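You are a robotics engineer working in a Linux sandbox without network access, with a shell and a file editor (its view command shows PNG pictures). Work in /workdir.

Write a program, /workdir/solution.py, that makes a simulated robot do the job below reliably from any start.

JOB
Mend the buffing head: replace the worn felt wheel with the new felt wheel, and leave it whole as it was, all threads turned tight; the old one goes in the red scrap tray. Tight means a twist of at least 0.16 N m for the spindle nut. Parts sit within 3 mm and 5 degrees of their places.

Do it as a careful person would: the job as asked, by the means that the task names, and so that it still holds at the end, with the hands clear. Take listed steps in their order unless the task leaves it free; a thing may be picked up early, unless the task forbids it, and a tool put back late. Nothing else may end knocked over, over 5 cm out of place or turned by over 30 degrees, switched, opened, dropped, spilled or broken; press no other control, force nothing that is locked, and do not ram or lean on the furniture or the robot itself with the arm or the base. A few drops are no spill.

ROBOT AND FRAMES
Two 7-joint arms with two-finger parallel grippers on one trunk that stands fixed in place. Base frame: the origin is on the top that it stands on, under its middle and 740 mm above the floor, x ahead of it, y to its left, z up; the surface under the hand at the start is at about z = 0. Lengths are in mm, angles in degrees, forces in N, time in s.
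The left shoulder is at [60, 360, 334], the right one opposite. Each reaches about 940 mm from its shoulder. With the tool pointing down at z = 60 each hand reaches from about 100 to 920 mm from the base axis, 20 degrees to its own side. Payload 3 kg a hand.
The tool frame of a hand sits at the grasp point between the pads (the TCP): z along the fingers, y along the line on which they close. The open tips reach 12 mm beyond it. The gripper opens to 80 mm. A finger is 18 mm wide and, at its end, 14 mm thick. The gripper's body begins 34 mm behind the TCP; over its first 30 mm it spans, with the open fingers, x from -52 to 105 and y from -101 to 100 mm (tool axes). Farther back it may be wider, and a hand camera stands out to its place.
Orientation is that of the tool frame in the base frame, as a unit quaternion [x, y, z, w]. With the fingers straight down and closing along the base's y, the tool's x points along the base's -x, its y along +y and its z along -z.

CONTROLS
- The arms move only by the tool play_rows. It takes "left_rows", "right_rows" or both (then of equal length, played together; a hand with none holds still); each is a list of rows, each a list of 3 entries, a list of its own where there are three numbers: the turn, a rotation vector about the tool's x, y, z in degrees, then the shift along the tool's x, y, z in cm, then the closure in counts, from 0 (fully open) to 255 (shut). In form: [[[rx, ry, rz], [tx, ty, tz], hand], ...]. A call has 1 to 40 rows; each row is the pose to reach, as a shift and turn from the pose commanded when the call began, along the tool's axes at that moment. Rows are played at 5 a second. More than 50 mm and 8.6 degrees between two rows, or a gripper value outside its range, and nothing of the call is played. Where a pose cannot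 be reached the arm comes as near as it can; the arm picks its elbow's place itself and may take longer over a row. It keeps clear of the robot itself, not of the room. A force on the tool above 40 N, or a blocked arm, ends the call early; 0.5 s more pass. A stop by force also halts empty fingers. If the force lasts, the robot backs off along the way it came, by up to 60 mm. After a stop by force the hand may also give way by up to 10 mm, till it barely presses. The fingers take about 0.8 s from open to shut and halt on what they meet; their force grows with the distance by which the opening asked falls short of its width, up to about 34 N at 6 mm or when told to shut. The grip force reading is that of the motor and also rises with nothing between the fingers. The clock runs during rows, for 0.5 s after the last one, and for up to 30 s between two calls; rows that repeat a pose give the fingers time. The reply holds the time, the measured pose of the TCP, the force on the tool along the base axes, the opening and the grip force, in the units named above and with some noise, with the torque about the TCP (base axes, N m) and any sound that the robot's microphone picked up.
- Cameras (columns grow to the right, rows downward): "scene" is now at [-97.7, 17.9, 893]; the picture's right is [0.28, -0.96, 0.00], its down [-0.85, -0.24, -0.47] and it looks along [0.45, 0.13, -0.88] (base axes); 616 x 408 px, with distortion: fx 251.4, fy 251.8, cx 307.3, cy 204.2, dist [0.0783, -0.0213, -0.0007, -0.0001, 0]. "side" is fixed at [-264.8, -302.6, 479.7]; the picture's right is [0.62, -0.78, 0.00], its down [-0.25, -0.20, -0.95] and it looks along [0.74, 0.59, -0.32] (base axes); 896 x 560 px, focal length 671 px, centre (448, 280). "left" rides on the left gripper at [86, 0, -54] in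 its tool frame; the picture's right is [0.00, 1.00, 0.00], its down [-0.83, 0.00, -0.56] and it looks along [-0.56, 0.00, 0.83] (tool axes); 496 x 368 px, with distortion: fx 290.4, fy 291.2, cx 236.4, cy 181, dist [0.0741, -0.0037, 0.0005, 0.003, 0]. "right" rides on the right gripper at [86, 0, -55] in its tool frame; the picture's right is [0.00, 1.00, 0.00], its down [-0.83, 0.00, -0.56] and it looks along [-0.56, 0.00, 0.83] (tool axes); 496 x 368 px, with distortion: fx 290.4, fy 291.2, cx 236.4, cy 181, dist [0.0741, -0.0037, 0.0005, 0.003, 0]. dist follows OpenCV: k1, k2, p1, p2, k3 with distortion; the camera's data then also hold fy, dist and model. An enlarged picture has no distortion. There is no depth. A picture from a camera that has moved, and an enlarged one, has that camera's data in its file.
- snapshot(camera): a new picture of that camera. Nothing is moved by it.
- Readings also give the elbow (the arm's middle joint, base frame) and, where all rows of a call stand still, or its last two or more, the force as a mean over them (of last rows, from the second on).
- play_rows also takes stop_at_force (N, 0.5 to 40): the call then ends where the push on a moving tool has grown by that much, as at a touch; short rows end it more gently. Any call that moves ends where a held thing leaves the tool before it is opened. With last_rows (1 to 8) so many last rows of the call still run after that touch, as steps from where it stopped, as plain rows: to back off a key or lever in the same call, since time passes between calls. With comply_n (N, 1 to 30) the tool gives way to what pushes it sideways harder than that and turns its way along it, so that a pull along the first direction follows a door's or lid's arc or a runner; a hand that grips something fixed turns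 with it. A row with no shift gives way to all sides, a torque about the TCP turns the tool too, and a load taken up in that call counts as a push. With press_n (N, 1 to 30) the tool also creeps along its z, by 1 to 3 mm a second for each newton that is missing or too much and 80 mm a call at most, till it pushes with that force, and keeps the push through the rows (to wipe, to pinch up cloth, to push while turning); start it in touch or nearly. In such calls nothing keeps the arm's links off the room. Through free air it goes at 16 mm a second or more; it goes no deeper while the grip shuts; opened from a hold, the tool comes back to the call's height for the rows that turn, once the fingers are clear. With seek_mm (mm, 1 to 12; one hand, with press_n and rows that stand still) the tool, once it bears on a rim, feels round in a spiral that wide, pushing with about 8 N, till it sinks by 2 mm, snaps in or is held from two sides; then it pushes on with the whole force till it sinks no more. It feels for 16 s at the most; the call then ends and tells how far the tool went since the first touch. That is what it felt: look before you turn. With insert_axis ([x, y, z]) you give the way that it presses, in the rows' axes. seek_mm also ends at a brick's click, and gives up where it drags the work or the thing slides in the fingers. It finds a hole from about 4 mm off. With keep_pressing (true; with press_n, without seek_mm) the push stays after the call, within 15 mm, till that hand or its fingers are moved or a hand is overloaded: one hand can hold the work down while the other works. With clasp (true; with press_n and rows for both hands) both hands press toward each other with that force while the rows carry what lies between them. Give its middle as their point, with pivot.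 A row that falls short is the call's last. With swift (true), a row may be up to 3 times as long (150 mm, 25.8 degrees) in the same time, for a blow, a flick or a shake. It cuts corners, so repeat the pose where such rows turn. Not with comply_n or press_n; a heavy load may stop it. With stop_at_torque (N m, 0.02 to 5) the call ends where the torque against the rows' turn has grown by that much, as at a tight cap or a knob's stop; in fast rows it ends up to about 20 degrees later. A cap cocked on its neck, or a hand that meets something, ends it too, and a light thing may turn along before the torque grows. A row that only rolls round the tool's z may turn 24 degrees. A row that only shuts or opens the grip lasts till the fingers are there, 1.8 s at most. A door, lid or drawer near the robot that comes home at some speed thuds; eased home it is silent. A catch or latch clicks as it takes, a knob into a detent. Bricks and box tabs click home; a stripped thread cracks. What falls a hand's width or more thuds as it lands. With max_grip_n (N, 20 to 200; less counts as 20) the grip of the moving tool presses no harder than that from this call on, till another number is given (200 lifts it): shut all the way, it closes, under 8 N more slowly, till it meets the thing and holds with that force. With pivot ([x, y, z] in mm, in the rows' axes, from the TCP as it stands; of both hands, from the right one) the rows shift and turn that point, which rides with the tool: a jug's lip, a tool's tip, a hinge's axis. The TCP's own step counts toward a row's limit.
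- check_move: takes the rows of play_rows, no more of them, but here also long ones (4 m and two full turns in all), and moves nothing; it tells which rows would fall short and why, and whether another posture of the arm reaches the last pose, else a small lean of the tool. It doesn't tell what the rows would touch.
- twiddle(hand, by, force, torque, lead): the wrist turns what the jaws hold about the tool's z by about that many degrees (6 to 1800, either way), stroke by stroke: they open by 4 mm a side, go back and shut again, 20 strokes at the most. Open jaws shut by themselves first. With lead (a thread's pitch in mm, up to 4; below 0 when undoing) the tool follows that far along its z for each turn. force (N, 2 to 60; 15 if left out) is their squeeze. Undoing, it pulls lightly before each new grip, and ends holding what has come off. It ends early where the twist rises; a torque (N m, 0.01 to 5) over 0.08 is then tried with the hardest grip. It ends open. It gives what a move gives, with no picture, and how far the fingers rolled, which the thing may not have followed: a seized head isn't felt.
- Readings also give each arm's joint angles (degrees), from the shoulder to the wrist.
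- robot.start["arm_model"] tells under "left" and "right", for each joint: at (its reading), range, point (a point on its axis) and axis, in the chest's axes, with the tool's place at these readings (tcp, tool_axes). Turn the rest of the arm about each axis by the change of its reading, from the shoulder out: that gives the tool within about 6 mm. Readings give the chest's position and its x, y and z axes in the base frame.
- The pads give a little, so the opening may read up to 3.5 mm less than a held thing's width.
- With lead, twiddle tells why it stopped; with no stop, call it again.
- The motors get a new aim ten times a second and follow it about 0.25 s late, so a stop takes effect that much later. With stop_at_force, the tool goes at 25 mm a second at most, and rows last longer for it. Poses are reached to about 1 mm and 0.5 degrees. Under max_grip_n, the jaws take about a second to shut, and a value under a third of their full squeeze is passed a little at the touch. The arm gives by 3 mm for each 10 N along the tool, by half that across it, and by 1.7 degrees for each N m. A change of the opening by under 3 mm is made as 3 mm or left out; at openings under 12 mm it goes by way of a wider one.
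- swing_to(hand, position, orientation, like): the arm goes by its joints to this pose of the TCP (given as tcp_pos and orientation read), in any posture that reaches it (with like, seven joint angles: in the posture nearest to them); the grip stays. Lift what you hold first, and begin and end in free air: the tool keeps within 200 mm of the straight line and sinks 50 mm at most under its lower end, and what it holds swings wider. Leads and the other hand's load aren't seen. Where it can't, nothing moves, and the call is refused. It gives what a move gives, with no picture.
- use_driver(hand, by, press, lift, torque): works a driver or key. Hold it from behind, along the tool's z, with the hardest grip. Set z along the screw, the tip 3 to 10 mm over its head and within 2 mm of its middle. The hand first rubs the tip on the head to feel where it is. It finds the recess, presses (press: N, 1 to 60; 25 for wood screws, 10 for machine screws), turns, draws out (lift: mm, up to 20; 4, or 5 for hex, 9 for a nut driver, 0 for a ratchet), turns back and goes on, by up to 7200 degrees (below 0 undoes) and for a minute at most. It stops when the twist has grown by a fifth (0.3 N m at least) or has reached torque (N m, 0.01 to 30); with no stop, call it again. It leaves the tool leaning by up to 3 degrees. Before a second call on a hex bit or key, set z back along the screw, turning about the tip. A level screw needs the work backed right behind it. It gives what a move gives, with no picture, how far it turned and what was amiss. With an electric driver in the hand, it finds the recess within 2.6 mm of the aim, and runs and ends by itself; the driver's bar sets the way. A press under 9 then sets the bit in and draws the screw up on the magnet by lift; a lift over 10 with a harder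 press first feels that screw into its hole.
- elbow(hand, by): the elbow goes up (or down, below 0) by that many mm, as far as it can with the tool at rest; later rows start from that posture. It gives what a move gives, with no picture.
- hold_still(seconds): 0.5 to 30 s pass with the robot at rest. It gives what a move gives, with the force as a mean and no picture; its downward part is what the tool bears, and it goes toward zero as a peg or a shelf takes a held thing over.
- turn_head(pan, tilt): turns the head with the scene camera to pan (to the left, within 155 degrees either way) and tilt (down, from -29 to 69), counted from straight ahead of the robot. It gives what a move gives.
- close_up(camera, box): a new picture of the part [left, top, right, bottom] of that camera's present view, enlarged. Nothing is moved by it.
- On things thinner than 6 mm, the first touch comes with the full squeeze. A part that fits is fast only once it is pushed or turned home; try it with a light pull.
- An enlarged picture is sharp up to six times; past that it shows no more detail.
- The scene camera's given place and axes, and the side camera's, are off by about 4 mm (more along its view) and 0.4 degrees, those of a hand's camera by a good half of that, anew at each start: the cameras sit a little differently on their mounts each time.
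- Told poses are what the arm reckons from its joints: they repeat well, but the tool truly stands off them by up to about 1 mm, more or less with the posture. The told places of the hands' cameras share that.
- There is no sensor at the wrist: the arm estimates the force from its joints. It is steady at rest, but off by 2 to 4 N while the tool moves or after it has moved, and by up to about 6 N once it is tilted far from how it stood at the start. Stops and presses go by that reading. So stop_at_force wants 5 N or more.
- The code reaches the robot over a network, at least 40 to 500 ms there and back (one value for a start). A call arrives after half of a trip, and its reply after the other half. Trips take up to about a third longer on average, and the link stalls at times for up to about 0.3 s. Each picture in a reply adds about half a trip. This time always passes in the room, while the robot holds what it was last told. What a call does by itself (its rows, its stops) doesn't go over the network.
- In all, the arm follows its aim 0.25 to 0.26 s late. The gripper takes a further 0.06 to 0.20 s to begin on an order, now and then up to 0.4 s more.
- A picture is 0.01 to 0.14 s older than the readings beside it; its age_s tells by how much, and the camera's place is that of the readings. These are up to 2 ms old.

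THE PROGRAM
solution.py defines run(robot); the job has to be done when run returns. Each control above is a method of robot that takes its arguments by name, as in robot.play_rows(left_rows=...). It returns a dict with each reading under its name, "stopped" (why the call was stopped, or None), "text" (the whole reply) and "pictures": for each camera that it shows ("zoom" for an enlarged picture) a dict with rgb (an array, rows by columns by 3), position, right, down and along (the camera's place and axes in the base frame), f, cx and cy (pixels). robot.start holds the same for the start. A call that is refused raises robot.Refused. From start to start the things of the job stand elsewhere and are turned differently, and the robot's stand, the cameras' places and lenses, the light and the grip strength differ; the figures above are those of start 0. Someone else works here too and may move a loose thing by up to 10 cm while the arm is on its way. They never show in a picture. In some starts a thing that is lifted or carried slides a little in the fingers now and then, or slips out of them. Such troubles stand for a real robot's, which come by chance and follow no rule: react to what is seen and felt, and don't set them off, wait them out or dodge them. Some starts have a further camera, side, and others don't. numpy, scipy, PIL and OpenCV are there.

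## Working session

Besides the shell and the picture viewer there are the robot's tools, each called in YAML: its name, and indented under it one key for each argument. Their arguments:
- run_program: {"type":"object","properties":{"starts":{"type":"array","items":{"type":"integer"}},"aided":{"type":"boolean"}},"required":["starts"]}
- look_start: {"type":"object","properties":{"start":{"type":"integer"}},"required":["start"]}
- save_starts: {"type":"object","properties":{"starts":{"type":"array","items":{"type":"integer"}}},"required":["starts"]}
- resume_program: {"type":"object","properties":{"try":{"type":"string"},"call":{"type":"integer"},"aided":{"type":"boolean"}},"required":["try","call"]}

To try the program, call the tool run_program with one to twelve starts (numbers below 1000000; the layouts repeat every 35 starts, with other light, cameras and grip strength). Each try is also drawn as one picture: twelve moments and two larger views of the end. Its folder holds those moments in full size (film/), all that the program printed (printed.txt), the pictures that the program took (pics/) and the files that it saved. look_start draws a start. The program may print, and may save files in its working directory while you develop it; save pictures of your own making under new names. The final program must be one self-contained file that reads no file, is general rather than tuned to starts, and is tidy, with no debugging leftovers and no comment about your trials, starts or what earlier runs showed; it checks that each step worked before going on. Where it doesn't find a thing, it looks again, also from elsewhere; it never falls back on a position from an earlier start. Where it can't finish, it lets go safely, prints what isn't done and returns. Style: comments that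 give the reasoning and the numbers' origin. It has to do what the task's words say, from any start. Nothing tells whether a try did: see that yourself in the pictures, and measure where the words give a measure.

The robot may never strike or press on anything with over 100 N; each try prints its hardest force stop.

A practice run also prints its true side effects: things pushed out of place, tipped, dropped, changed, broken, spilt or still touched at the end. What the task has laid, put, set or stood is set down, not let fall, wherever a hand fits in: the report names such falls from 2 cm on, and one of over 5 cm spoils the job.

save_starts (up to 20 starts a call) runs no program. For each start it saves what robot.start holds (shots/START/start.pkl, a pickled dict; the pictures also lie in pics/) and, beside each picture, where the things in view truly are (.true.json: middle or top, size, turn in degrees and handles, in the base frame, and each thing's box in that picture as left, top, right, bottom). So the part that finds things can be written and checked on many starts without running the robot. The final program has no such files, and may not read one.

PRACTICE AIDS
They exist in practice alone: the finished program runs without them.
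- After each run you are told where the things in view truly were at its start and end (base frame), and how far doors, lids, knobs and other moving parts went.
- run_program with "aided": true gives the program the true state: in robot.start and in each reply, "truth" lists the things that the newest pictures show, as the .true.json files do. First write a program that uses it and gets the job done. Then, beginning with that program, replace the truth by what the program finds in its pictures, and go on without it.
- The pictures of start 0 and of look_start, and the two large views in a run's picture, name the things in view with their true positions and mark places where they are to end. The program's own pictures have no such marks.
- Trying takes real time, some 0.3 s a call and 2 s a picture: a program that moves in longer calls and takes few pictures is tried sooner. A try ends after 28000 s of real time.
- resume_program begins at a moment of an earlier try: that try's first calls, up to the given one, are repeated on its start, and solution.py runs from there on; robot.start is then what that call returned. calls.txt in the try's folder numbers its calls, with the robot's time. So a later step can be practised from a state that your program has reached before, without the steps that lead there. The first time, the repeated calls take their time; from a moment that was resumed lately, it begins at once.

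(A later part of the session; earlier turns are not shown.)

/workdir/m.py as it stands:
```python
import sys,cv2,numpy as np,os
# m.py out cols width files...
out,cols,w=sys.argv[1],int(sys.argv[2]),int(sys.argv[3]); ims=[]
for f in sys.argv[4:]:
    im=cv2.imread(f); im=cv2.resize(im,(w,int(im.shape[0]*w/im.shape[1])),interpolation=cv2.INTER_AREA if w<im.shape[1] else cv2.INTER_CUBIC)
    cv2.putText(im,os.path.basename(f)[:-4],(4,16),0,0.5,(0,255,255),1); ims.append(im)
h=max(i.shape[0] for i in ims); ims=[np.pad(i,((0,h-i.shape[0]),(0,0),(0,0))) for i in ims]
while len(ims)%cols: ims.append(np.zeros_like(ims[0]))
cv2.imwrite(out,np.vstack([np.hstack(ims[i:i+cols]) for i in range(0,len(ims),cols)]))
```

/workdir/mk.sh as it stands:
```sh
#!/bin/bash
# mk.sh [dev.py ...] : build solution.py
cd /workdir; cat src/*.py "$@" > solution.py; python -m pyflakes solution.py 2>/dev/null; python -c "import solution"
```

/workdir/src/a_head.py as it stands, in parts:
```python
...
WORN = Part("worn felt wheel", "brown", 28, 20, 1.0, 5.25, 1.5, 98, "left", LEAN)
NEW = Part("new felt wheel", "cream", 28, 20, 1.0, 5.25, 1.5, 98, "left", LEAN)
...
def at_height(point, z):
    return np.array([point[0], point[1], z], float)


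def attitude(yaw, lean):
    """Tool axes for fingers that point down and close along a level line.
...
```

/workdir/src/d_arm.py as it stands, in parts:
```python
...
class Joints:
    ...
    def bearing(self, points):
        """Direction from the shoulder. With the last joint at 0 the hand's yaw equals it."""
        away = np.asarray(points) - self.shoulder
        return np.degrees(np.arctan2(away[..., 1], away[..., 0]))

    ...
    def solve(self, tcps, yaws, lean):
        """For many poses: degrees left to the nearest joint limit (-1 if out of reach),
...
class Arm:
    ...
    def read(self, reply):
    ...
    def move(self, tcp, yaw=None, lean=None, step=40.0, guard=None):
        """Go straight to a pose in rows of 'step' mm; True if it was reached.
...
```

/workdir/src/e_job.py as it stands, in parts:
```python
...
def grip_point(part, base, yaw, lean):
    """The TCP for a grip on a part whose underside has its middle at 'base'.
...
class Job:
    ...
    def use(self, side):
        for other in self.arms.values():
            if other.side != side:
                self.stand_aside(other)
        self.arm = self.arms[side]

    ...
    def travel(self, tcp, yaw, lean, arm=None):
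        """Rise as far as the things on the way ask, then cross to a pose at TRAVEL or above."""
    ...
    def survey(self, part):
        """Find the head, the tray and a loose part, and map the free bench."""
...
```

```bash
cd /workdir; for s in 1 3 17; do echo == $s; grep -v 'FIT' runs/013_start$s/printed.txt | cut -c1-220 | sed -n '1,12p;34,50p'; done
```

```text
== 1
#0 t=0 look_from ['left', [400, 330]]
   #1   r move [389.8, -490.0, 400.0] -> err [0.9, 0.2, -0.5] yaw 0.0 lean -0.0 F [-0.1, 1.0, -0.8] w 80.2  [14, -43, -28, 143, -19, 77, -3]
   #2   l move [400.0, 330.0, 330.0] -> err [-0.5, 0.8, -0.3] yaw -0.0 lean 35.0 F [1.8, -1.6, 1.8] w 80.2  [-18, -14, 20, 131, 5, 97, -1]
   #3 look: tray [[222.0, 274.9], 76.37] {'new': [280.3, 8.7, 0.0]}
#3 t=8 look_from ['right', [330, -40]]
   #4   l move [390.0, 490.0, 400.0] -> err [0.6, -1.0, 0.1] yaw 0.0 lean 0.1 F [0.6, -1.3, 0.3] w 80.2  [-25, -37, 3, 143, 2, 74, -23]
   #5   r move [330.0, -40.0, 330.0] -> err [-0.6, -0.5, 1.3] yaw 0.1 lean 34.8 F [-0.4, 0.6, -2.8] w 80.2  [37, -6, 2, 125, 22, 89, 34]
   #6 look: tray [[222.0, 274.9], 76.37] {'new': [272.8, 6.2, 0.0]}
#6 t=15 take_off ['nut']
   #7   r move [366.0, 211.0, 215.0] -> err [0.3, 0.0, 0.3] yaw 61.8 lean 0.0 F [0.0, -0.5, -0.9] w 80.2  [52, 24, 11, 103, -6, 53, 4]
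#9 t=19 unscrew [[365.5, 209.0, 162.0]]
   #10   r move [365.5, 209.0, 196.0] -> err [0.4, -0.0, -0.1] yaw 61.8 lean 0.0 F [-0.2, 1.3, 1.2] w 50.9  
   #32   r move [228.0, 132.0, 9.0] -> err [-0.4, 0.3, 5.4] yaw 56.1 lean -0.1 F [-0.8, -0.9, -0.5] w 31.2 SHORT 
   #34   r move [227.6, 132.3, 215.0] -> err [0.2, -0.5, 0.4] yaw 55.9 lean -0.1 F [-1.2, 2.3, -2.8] w 45.2  
   #35 look: tray [[222.0, 274.9], 76.37] {'new': [272.8, 6.2, 0.0], 'nut': [228.4, 131.2, 0.0]}
#35 t=231 take_off ['flange']
   #36   r move [365.5, 209.0, 215.0] -> err [0.8, 0.1, -0.5] yaw 61.8 lean -0.1 F [-1.8, 0.0, -1.4] w 45.2  [34, 28, 32, 103, -17, 54, 11]
   #39   r move [365.5, 209.0, 186.0] -> err [-0.6, 0.5, 0.3] yaw 61.8 lean -0.0 F [-1.4, 1.5, -0.4] w 60.0  
   #40   r move [365.5, 209.0, 166.0] -> err [-0.0, -0.2, 0.0] yaw 61.8 lean -0.0 F [-1.4, 0.9, 0.3] w 60.0  
   #41 grip w 39.1 F [-3.5, 1.0, 0.0] tcp [365.4, 209.1, 166.1]
#41 t=240 slide [205.0, 3]
   #42   r move [365.4, 209.1, 206.0] -> err [0.6, 0.0, 0.4] yaw 61.8 lean -0.1 F [-0.4, -0.7, -3.6] w 39.1  
#42 t=242 park ['flange', 'right', 0]
   #43   r move [366.0, 209.1, 215.0] -> err [-0.3, -0.1, -0.3] yaw 61.8 lean -0.1 F [-0.1, 1.7, -3.4] w 39.1  [34, 27, 32, 103, -17, 54, 11]
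      #44 TEXT right hand out of reach, approached as far as the arm can: row 5 (row 5: the arm would meet the other arm; short by 22.0 mm and 1.0 degrees)
   #44   r move [348.0, 372.0, 215.0] -> err [1.7, -21.5, 0.3] yaw 54.6 lean 0.3 F [1.0, -0.2, -1.5] w 39.1 SHORT [52, 52, 26, 62, -21, 72, 22]
clamping flange: the hand didn't get where it was sent; trying again
#44 t=245 free_hand ['flange']
   #45   r move [349.7, 350.5, 215.3] -> err [0.2, -0.5, 0.0] yaw 54.6 lean 0.3 F [0.8, -0.4, -2.0] w 39.1  
== 3
#0 t=0 look_from ['left', [400, 330]]
   #1   r move [389.9, -490.0, 400.0] -> err [-0.3, -0.2, -0.2] yaw 0.1 lean -0.0 F [-0.2, -0.4, -0.1] w 80.0  [19, -45, -32, 142, -22, 79, 0]
   #2   l move [400.0, 330.0, 330.0] -> err [-0.4, 0.0, 0.9] yaw -0.0 lean 34.9 F [-2.1, 0.9, 2.7] w 80.0  [-12, -14, 15, 131, 4, 97, 0]
   #3 look: tray [[357.2, 416.1], 114.15] {'new': [222.1, 167.4, 0.0]}
#3 t=6 look_from ['right', [330, -40]]
   #4   l move [390.1, 490.0, 400.0] -> err [0.2, 0.6, -1.3] yaw 0.0 lean -0.0 F [0.2, -0.3, 0.4] w 80.0  [-20, -37, -1, 144, 0, 74, -21]
   #5   r move [330.0, -40.0, 330.0] -> err [1.3, -0.6, -2.1] yaw -0.4 lean 35.0 F [-2.7, -1.9, 0.6] w 80.0  [43, -6, -4, 125, 21, 89, 34]
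   #6 look: tray [[357.2, 416.1], 114.15] {'new': [219.0, 169.0, 0.0]}
#6 t=12 take_off ['nut']
   #7   r move [366.0, 209.0, 215.0] -> err [-1.0, 0.5, 0.3] yaw 62.1 lean -0.2 F [-0.1, -0.7, 0.1] w 80.0  [56, 24, 6, 104, -3, 52, 2]
#9 t=18 unscrew [[365.1, 208.9, 162.0]]
   #10   r move [365.1, 208.9, 196.0] -> err [-0.1, 0.6, 0.4] yaw 61.6 lean -0.1 F [-0.1, 0.4, 0.7] w 51.0  
   #32   r move [324.0, 60.0, 9.0] -> err [0.2, 0.6, 5.3] yaw 57.8 lean -0.2 F [-0.7, -0.1, 0.4] w 30.7 SHORT 
   #34   r move [324.3, 60.7, 215.0] -> err [-1.6, -0.7, 0.1] yaw 57.9 lean -0.0 F [-1.2, 0.3, 0.0] w 45.8  
   #35 look: tray [[357.2, 416.1], 114.15] {'new': [220.9, 166.3, 0.0], 'nut': [324.2, 58.4, 0.0]}
#35 t=230 take_off ['flange']
   #36   r move [365.1, 208.9, 215.0] -> err [0.6, 0.4, -1.5] yaw 61.5 lean 0.4 F [-1.4, -0.5, 0.6] w 45.8  [30, 29, 36, 103, -20, 55, 13]
   #39   r move [365.1, 208.9, 186.0] -> err [-0.7, 0.1, 0.4] yaw 61.8 lean 0.2 F [-1.4, 0.5, 0.4] w 59.7  
   #40   r move [365.1, 208.9, 166.0] -> err [0.5, 0.4, 0.1] yaw 61.6 lean -0.1 F [-0.1, -0.5, -0.9] w 59.7  
   #41 grip w 38.9 F [-1.5, 0.4, -0.9] tcp [365.2, 209.6, 166.2]
#41 t=238 slide [205.0, 3]
   #42   r move [365.2, 209.6, 206.0] -> err [0.1, -0.4, -0.1] yaw 61.6 lean -0.1 F [0.6, 0.4, -0.7] w 38.9  
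#42 t=240 park ['flange', 'right', 0]
   #43   r move [365.3, 209.2, 215.0] -> err [0.0, -0.2, -0.1] yaw 61.6 lean 0.0 F [-0.9, 0.2, -0.4] w 38.9  [30, 28, 36, 103, -20, 55, 13]
      #44 TEXT right hand out of reach, approached as far as the arm can: row 6 (row 6: the arm would meet the other arm; short by 24.0 mm and 6.0 degrees)
   #44   r move [228.0, 300.0, 215.0] -> err [19.8, -13.5, -0.5] yaw 99.1 lean -0.3 F [-0.4, -0.8, -0.2] w 38.9 SHORT [39, 36, 42, 96, -28, 59, -9]
clamping flange: the hand didn't get where it was sent; trying again
#44 t=244 free_hand ['flange']
   #45   r move [247.8, 286.5, 215.0] -> err [0.2, 0.2, 0.7] yaw 99.1 lean -0.4 F [-1.1, -0.6, -0.6] w 38.9  
== 17
#0 t=0 look_from ['left', [400, 330]]
   #1   r move [390.0, -490.0, 400.0] -> err [-1.5, -0.2, 0.1] yaw 0.0 lean -0.1 F [-0.5, -0.5, 1.4] w 80.0  [7, -41, -23, 143, -15, 76, -7]
   #2   l move [400.0, 330.0, 330.0] -> err [-0.4, -0.7, -0.3] yaw -0.2 lean 34.9 F [-0.9, 2.3, 1.6] w 80.0  [-16, -14, 19, 131, 5, 97, 0]
   #3 look: tray [[139.5, 168.7], 34.11] {'new': [274.9, 123.4, 0.0]}
#3 t=7 look_from ['right', [330, -40]]
   #4   l move [390.2, 490.0, 400.0] -> err [-0.2, 1.6, -0.4] yaw 0.2 lean 0.3 F [-0.5, -0.1, 0.6] w 80.0  [-24, -37, 2, 143, 1, 74, -23]
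   #5   r move [330.0, -40.0, 330.0] -> err [1.5, 0.3, -2.0] yaw -0.0 lean 35.2 F [-0.2, -1.3, 1.5] w 80.0  [29, -5, 10, 125, 22, 90, 33]
   #6 look: tray [[133.7, 157.5], 33.69] {'new': [276.4, 121.4, 0.0]}
#6 t=13 take_off ['nut']
   #7   r move [264.7, 261.3, 215.0] -> err [0.0, -0.5, 0.6] yaw 71.9 lean 0.1 F [0.8, -1.6, -0.5] w 80.0  [51, 27, 24, 101, -13, 54, 8]
#9 t=19 unscrew [[264.9, 258.7, 162.0]]
   #10   r move [264.9, 258.7, 196.0] -> err [-0.1, 0.4, -0.3] yaw 71.9 lean -0.1 F [0.6, -0.5, 0.1] w 51.1  
   #30   r move [227.9, 343.9, 215.1] -> err [-0.2, -0.1, 0.0] yaw 207.7 lean 0.4 F [0.9, -0.5, -0.2] w 31.1  
#30 t=228 park ['nut', 'right', 0]
      #31 TEXT right hand out of reach, approached as far as the arm can: row 1 (row 1: the arm would meet the other arm; short by 8.0 mm and 8.0 degrees)
   #31   r move [204.0, 396.0, 215.0] -> err [23.7, -52.2, 0.1] yaw 207.7 lean 0.4 F [0.6, -0.3, -0.3] w 31.1 SHORT [30, 78, 89, 76, -79, 92, -101]
   #32   r move [227.7, 343.8, 215.1] -> err [0.1, 0.0, 0.0] yaw 207.7 lean 0.4 F [0.4, -0.4, -0.2] w 31.1  
#32 t=230 park ['nut', 'right', 0]
      #33 TEXT right hand out of reach, approached as far as the arm can: row 1 (row 1: the arm would meet the other arm; short by 8.0 mm and 8.0 degrees)
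   #33   r move [204.0, 396.0, 215.0] -> err [23.7, -52.2, 0.1] yaw 207.7 lean 0.4 F [0.7, -0.4, -0.5] w 31.1 SHORT [30, 78, 89, 76, -79, 92, -101]
   #34   r move [227.7, 343.8, 215.1] -> err [0.1, -0.1, 0.0] yaw 207.7 lean 0.3 F [1.3, -0.2, -0.1] w 31.1  
#34 t=233 park ['nut', 'right', 0]
      #35 TEXT right hand out of reach, approached as far as the arm can: row 1 (row 1: the arm would meet the other arm; short by 8.0 mm and 8.0 degrees)
   #35   r move [204.0, 396.0, 215.0] -> err [23.8, -52.3, 0.1] yaw 207.8 lean 0.5 F [1.0, 0.3, 0.1] w 31.1 SHORT [30, 80, 90, 76, -80, 92, -101]
   #36   r move [227.8, 343.7, 215.1] -> err [-0.1, 0.0, 0.0] yaw 207.8 lean 0.5 F [1.3, 0.0, 0.0] w 31.1  
#36 t=236 park ['nut', 'right', 0]
      #37 TEXT right hand out of reach, approached as far as the arm can: row 1 (row 1: the arm would meet the other arm; short by 8.0 mm and 8.0 degrees)
   #37   r move [204.0, 396.0, 215.0] -> err [23.8, -52.3, 0.1] yaw 207.8 lean 0.5 F [1.0, 0.1, 0.0] w 31.1 SHORT [30, 80, 90, 76, -80, 92, -101]
   #38   r move [227.8, 343.7, 215.1] -> err [-0.1, 0.1, 0.0] yaw 207.8 lean 0.5 F [1.0, 0.0, 0.1] w 31.1  
```

```bash
cd /workdir && grep -v ' move ' runs/013_start28/printed.txt | cut -c1-200 | sed -n '1,100p'; python m.py v/a.png 2 640 runs/013_start{1,3,17,28}/film/$(ls runs/013_start1/film | tail -3 | head -1) 2>&1 | tail -1; ls runs/013_start17/film
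```

```text
#0 t=0 look_from ['left', [400, 330]]
   #3 look: tray [[241.7, 321.2], 59.04] {'new': [326.4, -23.2, 0.0]}
#3 t=7 look_from ['right', [330, -40]]
   #6 look: tray [[241.7, 321.2], 59.04] {'new': [330.2, -26.2, 0.0]}
#6 t=13 take_off ['nut']
   #9 FIT nut dof2 from [364.7, 209.3, 177.0] -> [365.1, 209.3, 177.0] pitch 0.0 contrast 0.63 shows True | truth ([365.0, 210.0, 169.0], 0)
#9 t=17 unscrew [[365.1, 209.3, 162.0]]
   #12 twiddle {'by': -1800, 'lead': -1.25} {'stopped': None, 't': 97.2, 'fingers rolled': -941.0, 'strokes': 7} tcp [364.7, 209.7, 178.8] w 48.3 J [15, 42, 55, 102, -41, 58, -196]
   #16 FIT nut dof1 from [365.1, 209.3, 184.8] -> [365.1, 209.3, 180.0] pitch 0.0 contrast 0.50 shows True | truth ([365.0, 210.0, 172.0], 0)
   #19 twiddle {'by': -1800, 'lead': -1.25} {'stopped': None, 't': 175.9, 'fingers rolled': -940.0, 'strokes': 6} tcp [364.6, 209.5, 184.5] w 48.1 J [14, 43, 57, 102, -42, 60, -196]
   #23 FIT nut dof1 from [365.1, 209.3, 184.8] -> [365.1, 209.3, 183.0] pitch 0.0 contrast 0.55 shows True | truth ([365.0, 210.0, 176.0], 0)
      #26 STOP it has come off its thread and is still held
   #26 twiddle {'by': -1800, 'lead': -1.25} {'stopped': 'it has come off its thread and is still held', 't': 210.5, 'fingers rolled': -400.0, 'strokes': 3} tcp [364.5, 209.6, 189.1] w 30.6 J [12, 43, 
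#26 t=210 slide [205.0, 3]
#27 t=212 park ['nut', 'right', 0]
   #30 look: tray [[241.7, 321.2], 59.04] {'new': [330.2, -26.2, 0.0]}
      #32 STOP stopped in row 10 (right hand): the force on the tool changed by as much as was asked; the commanded pose now lies on the row's line, as far along as 
   #35 look: tray [[241.7, 321.2], 59.04] {'new': [330.2, -26.2, 0.0], 'nut': [252.3, 107.5, 0.0]}
#35 t=228 take_off ['flange']
   #38 FIT flange dof1 from [365.1, 209.3, 174.2] -> [365.1, 209.3, 161.3] pitch 0.0 contrast 0.69 shows True | truth ([365.0, 210.0, 157.0], 0)
   #41 grip w 38.9 F [-0.2, 0.3, 0.4] tcp [365.2, 209.6, 165.8]
#41 t=237 slide [205.0, 3]
#42 t=239 park ['flange', 'right', 0]
   #45 look: tray [[241.7, 321.2], 59.04] {'new': [330.2, -26.2, 0.0], 'nut': [252.3, 107.5, 0.0]}
      #47 STOP stopped in row 10 (right hand): the force on the tool changed by as much as was asked; the commanded pose now lies on the row's line, as far along as 
   #50 look: tray [[241.7, 321.2], 59.04] {'new': [330.2, -26.2, 0.0], 'nut': [252.3, 107.5, 0.0], 'flange': [442.5, 60.7, 0.0]}
#50 t=252 take_off ['mop']
   #53 FIT mop dof1 from [365.1, 209.3, 173.8] -> [365.1, 209.3, 152.6] pitch 0.0 contrast 0.65 shows True | truth ([365.0, 210.0, 143.0], 0)
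   #56 grip w 57.3 F [-0.3, 0.3, 0.4] tcp [365.1, 209.6, 148.2]
#56 t=263 slide [205.0, 3]
#57 t=266 park ['mop', 'right', 0]
   #60 look: tray [[241.7, 321.2], 59.04] {'new': [332.3, -24.8, 0.0], 'nut': [252.3, 107.5, 0.0], 'flange': [444.1, 60.4, 0.0]}
      #62 STOP stopped in row 11 (right hand): the force on the tool changed by as much as was asked; the commanded pose now lies on the row's line, as far along as 
   #65 look: tray [[241.7, 321.2], 59.04] {'new': [331.8, -24.9, 0.0], 'nut': [252.3, 107.5, 0.0], 'flange': [443.6, 60.1, 0.0], 'mop': [444.1, -83.4, 0.0]}
#65 t=279 take_off ['collar']
   #69 FIT collar dof2 from [365.1, 209.3, 134.0] -> [364.9, 210.5, 134.0] pitch 0.0 contrast 0.56 shows True | truth ([365.0, 210.0, 126.0], 0)
   #72 grip w 23.0 F [0.2, 1.0, -4.9] tcp [366.4, 209.6, 134.9]
#72 t=295 slide [205.0, 3]
#73 t=299 park ['collar', 'left', 38.0]
   #76 look: tray [[242.1, 321.5], 59.04] {'new': [331.8, -24.9, 0.0], 'nut': [253.1, 110.2, 0.0], 'flange': [443.6, 60.1, 0.0], 'mop': [444.1, -83.4, 0.0]}
      #78 STOP stopped in row 11 (left hand): the force on the tool changed by as much as was asked; the commanded pose now lies on the row's line, as far along as t
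   #81 look: tray [[242.2, 321.3], 59.04] {'new': [331.8, -24.9, 0.0], 'nut': [253.1, 109.5, 0.0], 'flange': [443.6, 60.1, 0.0], 'mop': [444.1, -83.4, 0.0], 'collar': [397.8, 372.2, 0.0]}
#81 t=311 take_off ['worn']
   #84 FIT worn dof1 from [364.9, 210.5, 157.8] -> [364.9, 210.5, 118.8] pitch 0.0 contrast 0.46 shows True | truth ([365.0, 210.0, 108.0], 0)
   #87 grip w 55.2 F [0.0, -0.4, -2.5] tcp [366.2, 209.7, 115.1]
#87 t=323 slide [205.0, 3]
#88 t=327 scrap []
#88 t=327 park ['worn', 'right', 0]
   #91 look: tray [[242.2, 321.3], 59.04] {'new': [331.8, -24.9, 0.0], 'nut': [250.7, 108.3, 0.0], 'flange': [443.6, 60.1, 0.0], 'mop': [444.1, -83.4, 0.0], 'collar': [397.8, 372.2, 0.0]}
      #93 STOP stopped in row 10 (left hand): the force on the tool changed by as much as was asked; the commanded pose now lies on the row's line, as far along as t
   #96 look: tray [[242.2, 321.3], 59.04] {'new': [331.8, -24.9, 0.0], 'nut': [250.9, 108.5, 0.0], 'flange': [443.6, 60.1, 0.0], 'mop': [444.1, -83.4, 0.0], 'collar': [397.8, 372.2, 0.0], 'worn': [202
#96 t=342 put_in_tray ['worn']
#96 t=342 pick ['worn', 'right', 0]
   #100 look: tray [[242.2, 321.3], 59.04] {'new': [330.6, -25.9, 0.0], 'nut': [253.3, 106.2, 0.0], 'flange': [443.6, 60.1, 0.0], 'mop': [444.1, -83.4, 0.0], 'collar': [397.8, 372.2, 0.0], 'worn': [20
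   #102 FIT worn dof2 from [204.9, -13.0, 20.0] -> [204.1, -12.2, 20.0] pitch 0.0 contrast 0.61 shows True | truth ([204.0, -12.0, 10.0], 0)
   #105 grip w 54.5 F [-1.2, -0.4, -0.5] tcp [204.3, -12.0, 13.7]
#106 t=362 scrap []
      #107 TEXT right hand out of reach, approached as far as the arm can: row 13 (row 13: the arm would meet the other arm; short by 16.0 mm and 5.0 degrees)
worn felt wheel: the hand didn't get where it was sent; trying again
#107 t=365 free_hand ['worn']
#108 t=366 park ['worn', 'left', 38.0]
   #110 look: tray [[242.2, 321.3], 59.04] {'new': [331.2, -26.2, 0.0], 'nut': [253.3, 106.2, 0.0], 'flange': [443.6, 60.1, 0.0], 'mop': [444.1, -83.4, 0.0], 'collar': [397.8, 372.2, 0.0]}
      #112 STOP stopped in row 10 (right hand): the force on the tool changed by as much as was asked; the commanded pose now lies on the row's line, as far along as 
   #115 look: tray [[242.2, 321.3], 59.04] {'new': [330.8, -26.4, 0.0], 'nut': [253.0, 105.5, 0.0], 'flange': [443.6, 60.1, 0.0], 'mop': [444.1, -83.4, 0.0], 'collar': [397.8, 372.2, 0.0], 'worn': [20
#115 t=380 put_in_tray ['worn']
#115 t=380 pick ['worn', 'right', 0]
   #118 look: tray [[242.2, 321.3], 59.04] {'new': [331.0, -26.4, 0.0], 'nut': [253.3, 105.7, 0.0], 'flange': [443.6, 60.1, 0.0], 'mop': [444.1, -83.4, 0.0], 'collar': [397.8, 372.2, 0.0], 'worn': [20
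   #120 FIT worn dof2 from [204.8, -13.3, 20.0] -> [204.1, -11.3, 20.0] pitch 0.0 contrast 0.61 shows True | truth ([204.0, -11.0, 10.0], 0)
   #123 grip w 54.5 F [-0.2, 0.1, 0.1] tcp [204.2, -10.9, 13.6]
#124 t=394 scrap []
      #125 TEXT right hand out of reach, approached as far as the arm can: row 13 (row 13: the arm would meet the other arm; short by 5.0 mm and 2.0 degrees)
   #126 look: tray [[242.6, 320.8], 59.3] {'new': [331.0, -26.4, 0.0], 'nut': [250.3, 111.7, 0.0], 'flange': [440.5, 61.8, 0.0], 'mop': [444.1, -83.4, 0.0], 'collar': [397.8, 372.2, 0.0]}
      #128 TEXT right hand out of reach, approached as far as the arm can: row 5 (row 5: the arm would meet the robot's body; short by 16.0 mm and 0.0 degrees)
      #129 TEXT right hand out of reach, approached as far as the arm can: row 1 (row 1: the arm would meet the robot's body; short by 4.0 mm and 0.0 degrees)
worn felt wheel: something is in the way under it; trying again
#129 t=403 free_hand ['worn']
#130 t=405 park ['worn', 'left', 38.0]
   #132 look: tray [[242.6, 320.8], 59.3] {'new': [330.7, -25.2, 0.0], 'nut': [250.3, 111.7, 0.0], 'flange': [440.5, 61.8, 0.0], 'mop': [444.1, -83.4, 0.0], 'collar': [397.8, 372.2, 0.0]}
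      #134 STOP stopped in row 11 (right hand): the force on the tool changed by as much as was asked; the commanded pose now lies on the row's line, as far along as 
   #137 look: tray [[242.6, 320.8], 59.3] {'new': [330.5, -25.0, 0.0], 'nut': [252.7, 107.2, 0.0], 'flange': [440.5, 61.8, 0.0], 'mop': [444.1, -83.4, 0.0], 'collar': [397.8, 372.2, 0.0], 'worn': [205
#137 t=420 put_in_tray ['worn']
#137 t=420 pick ['worn', 'right', 0]
   #140 look: tray [[242.6, 320.8], 59.3] {'new': [330.6, -25.2, 0.0], 'nut': [252.7, 107.3, 0.0], 'flange': [440.5, 61.8, 0.0], 'mop': [444.1, -83.4, 0.0], 'collar': [397.8, 372.2, 0.0], 'worn': [204
   #142 FIT worn dof2 from [204.8, -13.7, 20.0] -> [204.5, -12.5, 20.0] pitch 0.0 contrast 0.63 shows True | truth ([205.0, -13.0, 10.0], 0)
   #145 grip w 54.3 F [0.7, 0.6, 0.5] tcp [204.3, -12.2, 14.3]
#146 t=435 scrap []
   #148 look: tray [[242.9, 321.2], 59.04] {'new': [330.6, -25.2, 0.0], 'nut': [250.5, 111.5, 0.0], 'flange': [441.1, 62.2, 0.0], 'mop': [444.1, -83.4, 0.0], 'collar': [397.8, 372.2, 0.0]}
      #150 TEXT right hand out of reach, approached as far as the arm can: row 5 (row 5: the arm would meet the robot's body; short by 15.0 mm and 0.0 degrees)
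      #151 TEXT right hand out of reach, approached as far as the arm can: row 1 (row 1: the arm would meet the robot's body; short by 5.0 mm and 0.0 degrees)
worn felt wheel: something is in the way under it; trying again
#151 t=443 free_hand ['worn']
#152 t=444 park ['worn', 'left', 38.0]
   #154 look: tray [[242.9, 321.2], 59.04] {'new': [330.6, -25.4, 0.0], 'nut': [250.5, 111.5, 0.0], 'flange': [441.1, 62.2, 0.0], 'mop': [444.1, -83.4, 0.0], 'collar': [397.8, 372.2, 0.0]}
      #156 STOP stopped in row 11 (right hand): the force on the tool changed by as much as was asked; the commanded pose now lies on the row's line, as far along as 
   #159 look: tray [[242.9, 321.2], 59.04] {'new': [330.7, -25.2, 0.0], 'nut': [253.0, 106.5, 0.0], 'flange': [441.1, 62.2, 0.0], 'mop': [444.1, -83.4, 0.0], 'collar': [397.8, 372.2, 0.0], 'worn': [20
#159 t=460 put_in_tray ['worn']
#159 t=460 pick ['worn', 'right', 0]
   #162 look: tray [[242.9, 321.2], 59.04] {'new': [330.7, -25.2, 0.0], 'nut': [252.8, 107.0, 0.0], 'flange': [441.1, 62.2, 0.0], 'mop': [444.1, -83.4, 0.0], 'collar': [397.8, 372.2, 0.0], 'worn': [20
   #164 FIT worn dof2 from [205.2, -14.2, 20.0] -> [204.6, -12.9, 20.0] pitch 0.0 contrast 0.63 shows True | truth ([205.0, -14.0, 10.0], 0)
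   #167 grip w 53.6 F [-0.2, 0.2, -0.1] tcp [204.4, -13.9, 14.6]
AttributeError: 'NoneType' object has no attribute 'shape'
00_0s.png
01_19s.png
02_100s.png
03_220s.png
04_258s.png
05_287s.png
06_337s.png
07_374s.png
08_438s.png
09_511s.png
10_567s.png
11_649s.png
```

```bash
cd /workdir && cat > x1.py <<'E'

def rows_to(arm, poses):
    return [[Rotation.from_matrix(arm.axes.T @ attitude(y,l)).as_rotvec(degrees=True).tolist(), (arm.axes.T @ (np.array(p,float)-arm.tcp)/10).tolist(), arm.closure] for p,y,l in poses]
def run(robot):
    import time
    job=Job(robot); job.survey(NEW); b=job.bench
    job.use('left'); L=job.arm; R=job.arms['right']
    job.travel(at_height(b.head,215),-26,38); print(L.angles)
    xy,turn=b.tray; bear=L.joints.bearing(at_height(xy,0)); print('tray',xy,turn,bear)
    first=True
    for lean in (0,15,28,38):
        for dy in (-60,-30,0,30,60):
            y=bear+dy; p=grip_point(WORN,at_height(xy,4),y,lean)
            r=robot.check_move(left_rows=rows_to(L,[(at_height(p,215),y,lean),(p,y,lean)]))
            if first: print({k:v for k,v in r.items() if k!='pictures'}); first=False
            m=L.joints.solve(np.array([at_height(p,z) for z in (215,100,20)]),np.full(3,y),lean)[0]
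            print(lean,dy,m.round(),r['text'][:330].replace('\n',' / '))
    y=bear; p=grip_point(WORN,at_height(xy,4),y,28)
    for z in (215,150,100,50,100,215):
        print(z,L.move(at_height(p,z),y,28),L.tcp,L.angles)
    job.use('right'); job.travel(at_height(b.head,230),62,0); print(R.angles)
    for k in range(3):
        for y in (-60,180,62):
            R.move(at_height(b.head,230),y,0); print(y,R.angles)
    R.move(np.array([250,0,215.]),60,0);R.move(np.array([450,-80,215.]),30,0);R.move(at_height(b.head,230),62,0); print(R.angles)
    t=robot.hold_still(seconds=.5); print(t['t'],t['right_elbow'])
    for by in (300,300,-100,400):
        r=robot.elbow(hand='right',by=by); R.read(r); print(by,r['t'],r['right_elbow'],R.angles,R.tcp,r['text'][:200].replace('\n',' / '))
    for z in (215,15):
      for x in (150,200,250,300,350,400):
        o=[]
        for yy in (100,150,200,250,300,350):
            yaw=R.joints.bearing(np.array([x,yy,0]))
            r=robot.check_move(right_rows=rows_to(R,[((x,yy,215),yaw,0),((x,yy,z+1),yaw,0)])); t=r['text']
            o.append('arm ' if 'other arm' in t else 'body' if 'body' in t else 'shrt' if 'short' in t else ' ok ')
        print(z,x,o)
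E
./mk.sh x1.py
```

```text
(no output)
```

run_program:
  starts: [28]
  aided: true

```text
start 28: the program ran to its end; ended at 101 s after 125 calls; force stops 0; side effects: none; picture: runs/014_start28/film.png
truly, at the start (base frame, mm): new felt wheel middle [331.0, -25.0, 10.0], turned 21.0 degrees; spacer collar middle [365.0, 210.0, 126.0], turned -90.0 degrees; cotton mop middle [365.0, 210.0, 143.0], turned -90.0 degrees; clamping flange middle [365.0, 210.0, 157.0], turned -90.0 degrees; spindle nut middle [365.0, 210.0, 169.0], turned -90.0 degrees; worn felt wheel middle [365.0, 210.0, 108.0], turned -90.0 degrees; red scrap tray top [242.0, 321.0, 4.0], turned -121.0 degrees; buffing head leaflet middle [613.0, 159.0, 133.0], turned -87.0 degrees
truly, at the end (base frame, mm): new felt wheel middle [331.0, -25.0, 10.0], turned 21.0 degrees; spacer collar middle [365.0, 210.0, 126.0], turned -90.0 degrees; cotton mop middle [365.0, 210.0, 143.0], turned -90.0 degrees; clamping flange middle [365.0, 210.0, 157.0], turned -90.0 degrees; spindle nut middle [365.0, 210.0, 169.0], turned -90.0 degrees; worn felt wheel middle [365.0, 210.0, 108.0], turned -90.0 degrees; red scrap tray top [242.0, 321.0, 4.0], turned -121.0 degrees; red scrap tray middle [242.0, 321.0, 15.0], turned -121.0 degrees; buffing head leaflet middle [613.0, 159.0, 133.0], turned -87.0 degrees; display cradle middle [85.0, 115.0, 11.0], turned -85.0 degrees
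 25.4  83.3 -25.8]
[ 54.8  23.1   7.7 103.   -3.5  54.3   2. ]
-60 [ 69.1  22.9  -8.1 102.9   3.5  54.5 119.7]
180 [  39.4   25.    25.2  102.3  -12.7   55.8 -110.5]
62 [ 53.5  22.9   9.4 103.1  -4.5  54.1   2.7]
-60 [ 69.7  23.   -8.7 102.9   4.2  54.4 119.5]
180 [  39.9   24.8   24.6  102.5  -12.4   55.3 -110.6]
62 [ 53.8  22.7   8.9 103.3  -3.9  54.    2.7]
-60 [ 70.2  23.2  -9.3 102.7   4.5  54.6 119.1]
180 [  40.1   25.    24.6  102.2  -12.3   55.8 -110.9]
62 [ 54.1  22.9   8.7 103.   -4.2  54.3   2.7]
[ 55.   23.    7.9 102.9  -4.4  54.5   2.6]
89.0 [165.3, -191.0, 593.0]
300 89.9 [165.3, -191.0, 593.0] [ 54.9  22.9   7.9 103.   -4.4  54.2   2.6] [363.8 210.5 229.5] t: 89.9 / left_tcp_pos: [390.9, 490.4, 400.1] / left_orientation: [0.0, 1.0, 0.001, -0.004] / left_force: [0.8, 0.4, -1.4] / left_ft_torque: [-0.04, 0.18, 0.08] / left_gripper_width: 80.0 / left_gripper_force: 0.
300 90.8 [165.3, -191.0, 593.0] [ 54.9  22.9   7.9 103.   -4.4  54.2   2.6] [363.8 210.5 229.5] t: 90.8 / left_tcp_pos: [390.9, 490.4, 400.1] / left_orientation: [0.0, 1.0, 0.001, -0.004] / left_force: [0.8, 0.5, -1.4] / left_ft_torque: [-0.05, 0.18, 0.08] / left_gripper_width: 80.0 / left_gripper_force: 0.
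-100 93.1 [326.8, -263.0, 496.0] [  3.4  55.9  77.4  99.1 -57.6  74.6  32. ] [364.2 210.5 230.2] t: 93.1 / left_tcp_pos: [391.1, 490.2, 400.1] / left_orientation: [0.0, 1.0, 0.001, -0.004] / left_force: [0.8, 0.5, -1.5] / left_ft_torque: [-0.03, 0.19, 0.09] / left_gripper_width: 80.0 / left_gripper_force: 0.
400 95.1 [200.9, -210.1, 587.2] [ 34.8  25.8  30.7 102.7 -16.2  55.6  10. ] [363.7 210.5 230. ] t: 95.1 / left_tcp_pos: [391.0, 490.3, 400.1] / left_orientation: [0.0, 1.0, 0.001, -0.004] / left_force: [0.9, 0.5, -1.3] / left_ft_torque: [-0.03, 0.14, 0.1] / left_gripper_width: 80.0 / left_gripper_force: 0.1
215 150 [' ok ', ' ok ', 'arm ', 'arm ', 'arm ', 'arm ']
215 200 [' ok ', ' ok ', 'arm ', 'arm ', 'arm ', 'arm ']
215 250 [' ok ', ' ok ', ' ok ', 'arm ', 'arm ', 'arm ']
215 300 [' ok ', ' ok ', ' ok ', ' ok ', ' ok ', ' ok ']
215 350 [' ok ', ' ok ', ' ok ', ' ok ', ' ok ', ' ok ']
215 400 [' ok ', ' ok ', ' ok ', ' ok ', ' ok ', 'arm ']
15 150 [' ok ', ' ok ', 'arm ', 'arm ', 'arm ', 'arm ']
15 200 [' ok ', ' ok ', 'arm ', 'arm ', 'arm ', 'arm ']
15 250 [' ok ', ' ok ', ' ok ', 'arm ', 'arm ', 'arm ']
15 300 [' ok ', ' ok ', ' ok ', ' ok ', ' ok ', ' ok ']
15 350 [' ok ', ' ok ', ' ok ', ' ok ', ' ok ', ' ok ']
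15 400 [' ok ', ' ok ', ' ok ', ' ok ', ' ok ', 'arm ']
```

```bash
cd /workdir && cat $(ls -d runs/*_start28 | tail -1)/printed.txt | cut -c1-600
```

```text
[  0.4  -1.4  25.6 137.5   0.6  82.1  -0.3]
tray [242.24406433 321.04260254] 59.30027770996094 -12.083419086616694
{'stopped': None, 'text': 'left hand would fall short: row 1, 2 (row 1: joint 4 at its end (1 is at the shoulder); short by 32.0 mm and 11.0 degrees; no clear posture reaches the last pose from here; it does with the tool turned by [-5.0, 14.0, 0.0] degrees about the base axes)', 'left hand would fall short': 'row 1, 2 (row 1: joint 4 at its end (1 is at the shoulder); short by 32.0 mm and 11.0 degrees; no clear posture reaches the last pose from here; it does with the tool turned by [-5.0, 14.0, 0.0] degrees about the base axes)', 'truth': [{'name': 'new felt wheel', 'centre': [331.0, -25.0, 
0 -60 [-1. -1. -1.] left hand would fall short: row 1, 2 (row 1: joint 4 at its end (1 is at the shoulder); short by 32.0 mm and 11.0 degrees; no clear posture reaches the last pose from here; it does with the tool turned by [-5.0, 14.0, 0.0] degrees about the base axes)
0 -30 [-1. -1. -1.] left hand would fall short: row 1, 2 (row 1: joint 4 at its end (1 is at the shoulder); short by 31.0 mm and 8.0 degrees; no clear posture reaches the last pose from here; it does with the tool turned by [-11.0, 10.0, 0.0] degrees about the base axes)
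0 0 [-1. -1. -1.] left hand would fall short: row 1, 2 (row 1: joint 4 at its end (1 is at the shoulder); short by 31.0 mm and 7.0 degrees; no clear posture reaches the last pose from here; it does with the tool turned by [-16.0, 25.0, 0.0] degrees about the base axes)
0 30 [-1. -1. -1.] left hand would fall short: row 1, 2 (row 1: joint 4 at its end (1 is at the shoulder); short by 31.0 mm and 10.0 degrees; no clear posture reaches the last pose from here; it does with the tool turned by [-5.0, 14.0, 0.0] degrees about the base axes)
0 60 [-1. -1. -1.] left hand would fall short: row 1, 2 (row 1: the arm would meet the robot's body; short by 30.0 mm and 14.0 degrees; no clear posture reaches the last pose from here; it does with the tool turned by [-11.0, 10.0, 0.0] degrees about the base axes)
15 -60 [-1. -1.  0.] left hand would fall short: row 1, 2 (row 1: joint 4 at its end (1 is at the shoulder); short by 12.0 mm and 4.0 degrees; another posture of the arm reaches the last pose)
15 -30 [-1. -1. -1.] left hand would fall short: row 2 (row 2: the arm would meet the robot's body; short by 195.0 mm and 0.0 degrees; another posture of the arm reaches the last pose)
15 0 [-1. -1. -1.] left hand would fall short: row 2 (row 2: the arm would meet the robot's body; short by 184.0 mm and 0.0 degrees; no clear posture reaches the last pose from here; it does with the tool turned by [-8.0, 13.0, 3.0] degrees about the base axes)
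15 30 [-1. -1. -1.] left hand would fall short: row 1, 2 (row 1: the arm would meet the robot's body; short by 7.0 mm and 2.0 degrees; another posture of the arm reaches the last pose)
15 60 [-1. -1.  0.] left hand would fall short: row 1, 2 (row 1: the arm would meet the robot's body; short by 15.0 mm and 7.0 degrees; another posture of the arm reaches the last pose)
28 -60 [-1. -1.  2.] left hand would fall short: row 2 (row 2: the arm would meet the robot's body; short by 158.0 mm and 0.0 degrees; another posture of the arm reaches the last pose)
28 -30 [ 2. -1.  2.] every row is in reach
28 0 [ 4. -1.  2.] every row is in reach
28 30 [ 2. -1.  2.] every row is in reach
28 60 [-1. -1.  2.] left hand would fall short: row 2 (row 2: the arm would meet the robot's body; short by 171.0 mm and 0.0 degrees; another posture of the arm reaches the last pose)
38 -60 [ 2. -1.  6.] every row is in reach
38 -30 [7. 4. 8.] every row is in reach
38 0 [9. 6. 9.] every row is in reach
38 30 [7. 4. 8.] every row is in reach
38 60 [ 2. -1.  6.] every row is in reach
215 True [244.1 320.1 216. ] [ -2.3 -40.5  16.5 170.3   8.7  77.3  -8.7]
150 True [243.7 321.4 148.7] [-12.1 -29.3  29.6 173.8  15.3  62.  -12.1]
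100 True [243.7 320.3 100.1] [-36.1 -22.4  59.2 173.7  27.3  51.4 -19.3]
50 True [244.1 321.3  50.9] [-62.    3.   71.3 173.4  -7.2  33.8   5.1]
100 True [242.8 321.   99.5] [-38.1 -23.7  62.1 173.7  29.5  51.9 -21.2]
215 True [242.9 320.5 214.9] [-26.7 -50.6  44.1 169.3  25.4  83.3 -25.8]
[ 54.8  23.1   7.7 103.   -3.5  54.3   2. ]
-60 [ 69.1  22.9  -8.1 102.9   3.5  54.5 119.7]
180 [  39.4   25.    25.2  102.3  -12.7   55.8 -110.5]
62 [ 53.5  22.9   9.4 103.1  -4.5  54.1   2.7]
-60 [ 69.7  23.   -8.7 102.9   4.2  54.4 119.5]
180 [  39.9   24.8   24.6  102.5  -12.4   55.3 -110.6]
62 [ 53.8  22.7   8.9 103.3  -3.9  54.    2.7]
-60 [ 70.2  23.2  -9.3 102.7   4.5  54.6 119.1]
180 [  40.1   25.    24.6  102.2  -12.3   55.8 -110.9]
62 [ 54.1  22.9   8.7 103.   -4.2  54.3   2.7]
[ 55.   23.    7.9 102.9  -4.4  54.5   2.6]
89.0 [165.3, -191.0, 593.0]
300 89.9 [165.3, -191.0, 593.0] [ 54.9  22.9   7.9 103.   -4.4  54.2   2.6] [363.8 210.5 229.5] t: 89.9 / left_tcp_pos: [390.9, 490.4, 400.1] / left_orientation: [0.0, 1.0, 0.001, -0.004] / left_force: [0.8, 0.4, -1.4] / left_ft_torque: [-0.04, 0.18, 0.08] / left_gripper_width: 80.0 / left_gripper_force: 0.
300 90.8 [165.3, -191.0, 593.0] [ 54.9  22.9   7.9 103.   -4.4  54.2   2.6] [363.8 210.5 229.5] t: 90.8 / left_tcp_pos: [390.9, 490.4, 400.1] / left_orientation: [0.0, 1.0, 0.001, -0.004] / left_force: [0.8, 0.5, -1.4] / left_ft_torque: [-0.05, 0.18, 0.08] / left_gripper_width: 80.0 / left_gripper_force: 0.
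-100 93.1 [326.8, -263.0, 496.0] [  3.4  55.9  77.4  99.1 -57.6  74.6  32. ] [364.2 210.5 230.2] t: 93.1 / left_tcp_pos: [391.1, 490.2, 400.1] / left_orientation: [0.0, 1.0, 0.001, -0.004] / left_force: [0.8, 0.5, -1.5] / left_ft_torque: [-0.03, 0.19, 0.09] / left_gripper_width: 80.0 / left_gripper_force: 0.
400 95.1 [200.9, -210.1, 587.2] [ 34.8  25.8  30.7 102.7 -16.2  55.6  10. ] [363.7 210.5 230. ] t: 95.1 / left_tcp_pos: [391.0, 490.3, 400.1] / left_orientation: [0.0, 1.0, 0.001, -0.004] / left_force: [0.9, 0.5, -1.3] / left_ft_torque: [-0.03, 0.14, 0.1] / left_gripper_width: 80.0 / left_gripper_force: 0.1
215 150 [' ok ', ' ok ', 'arm ', 'arm ', 'arm ', 'arm ']
215 200 [' ok ', ' ok ', 'arm ', 'arm ', 'arm ', 'arm ']
215 250 [' ok ', ' ok ', ' ok ', 'arm ', 'arm ', 'arm ']
215 300 [' ok ', ' ok ', ' ok ', ' ok ', ' ok ', ' ok ']
215 350 [' ok ', ' ok ', ' ok ', ' ok ', ' ok ', ' ok ']
215 400 [' ok ', ' ok ', ' ok ', ' ok ', ' ok ', 'arm ']
15 150 [' ok ', ' ok ', 'arm ', 'arm ', 'arm ', 'arm ']
15 200 [' ok ', ' ok ', 'arm ', 'arm ', 'arm ', 'arm ']
15 250 [' ok ', ' ok ', ' ok ', 'arm ', 'arm ', 'arm ']
15 300 [' ok ', ' ok ', ' ok ', ' ok ', ' ok ', ' ok ']
15 350 [' ok ', ' ok ', ' ok ', ' ok ', ' ok ', ' ok ']
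15 400 [' ok ', ' ok ', ' ok ', ' ok ', ' ok ', 'arm ']
```

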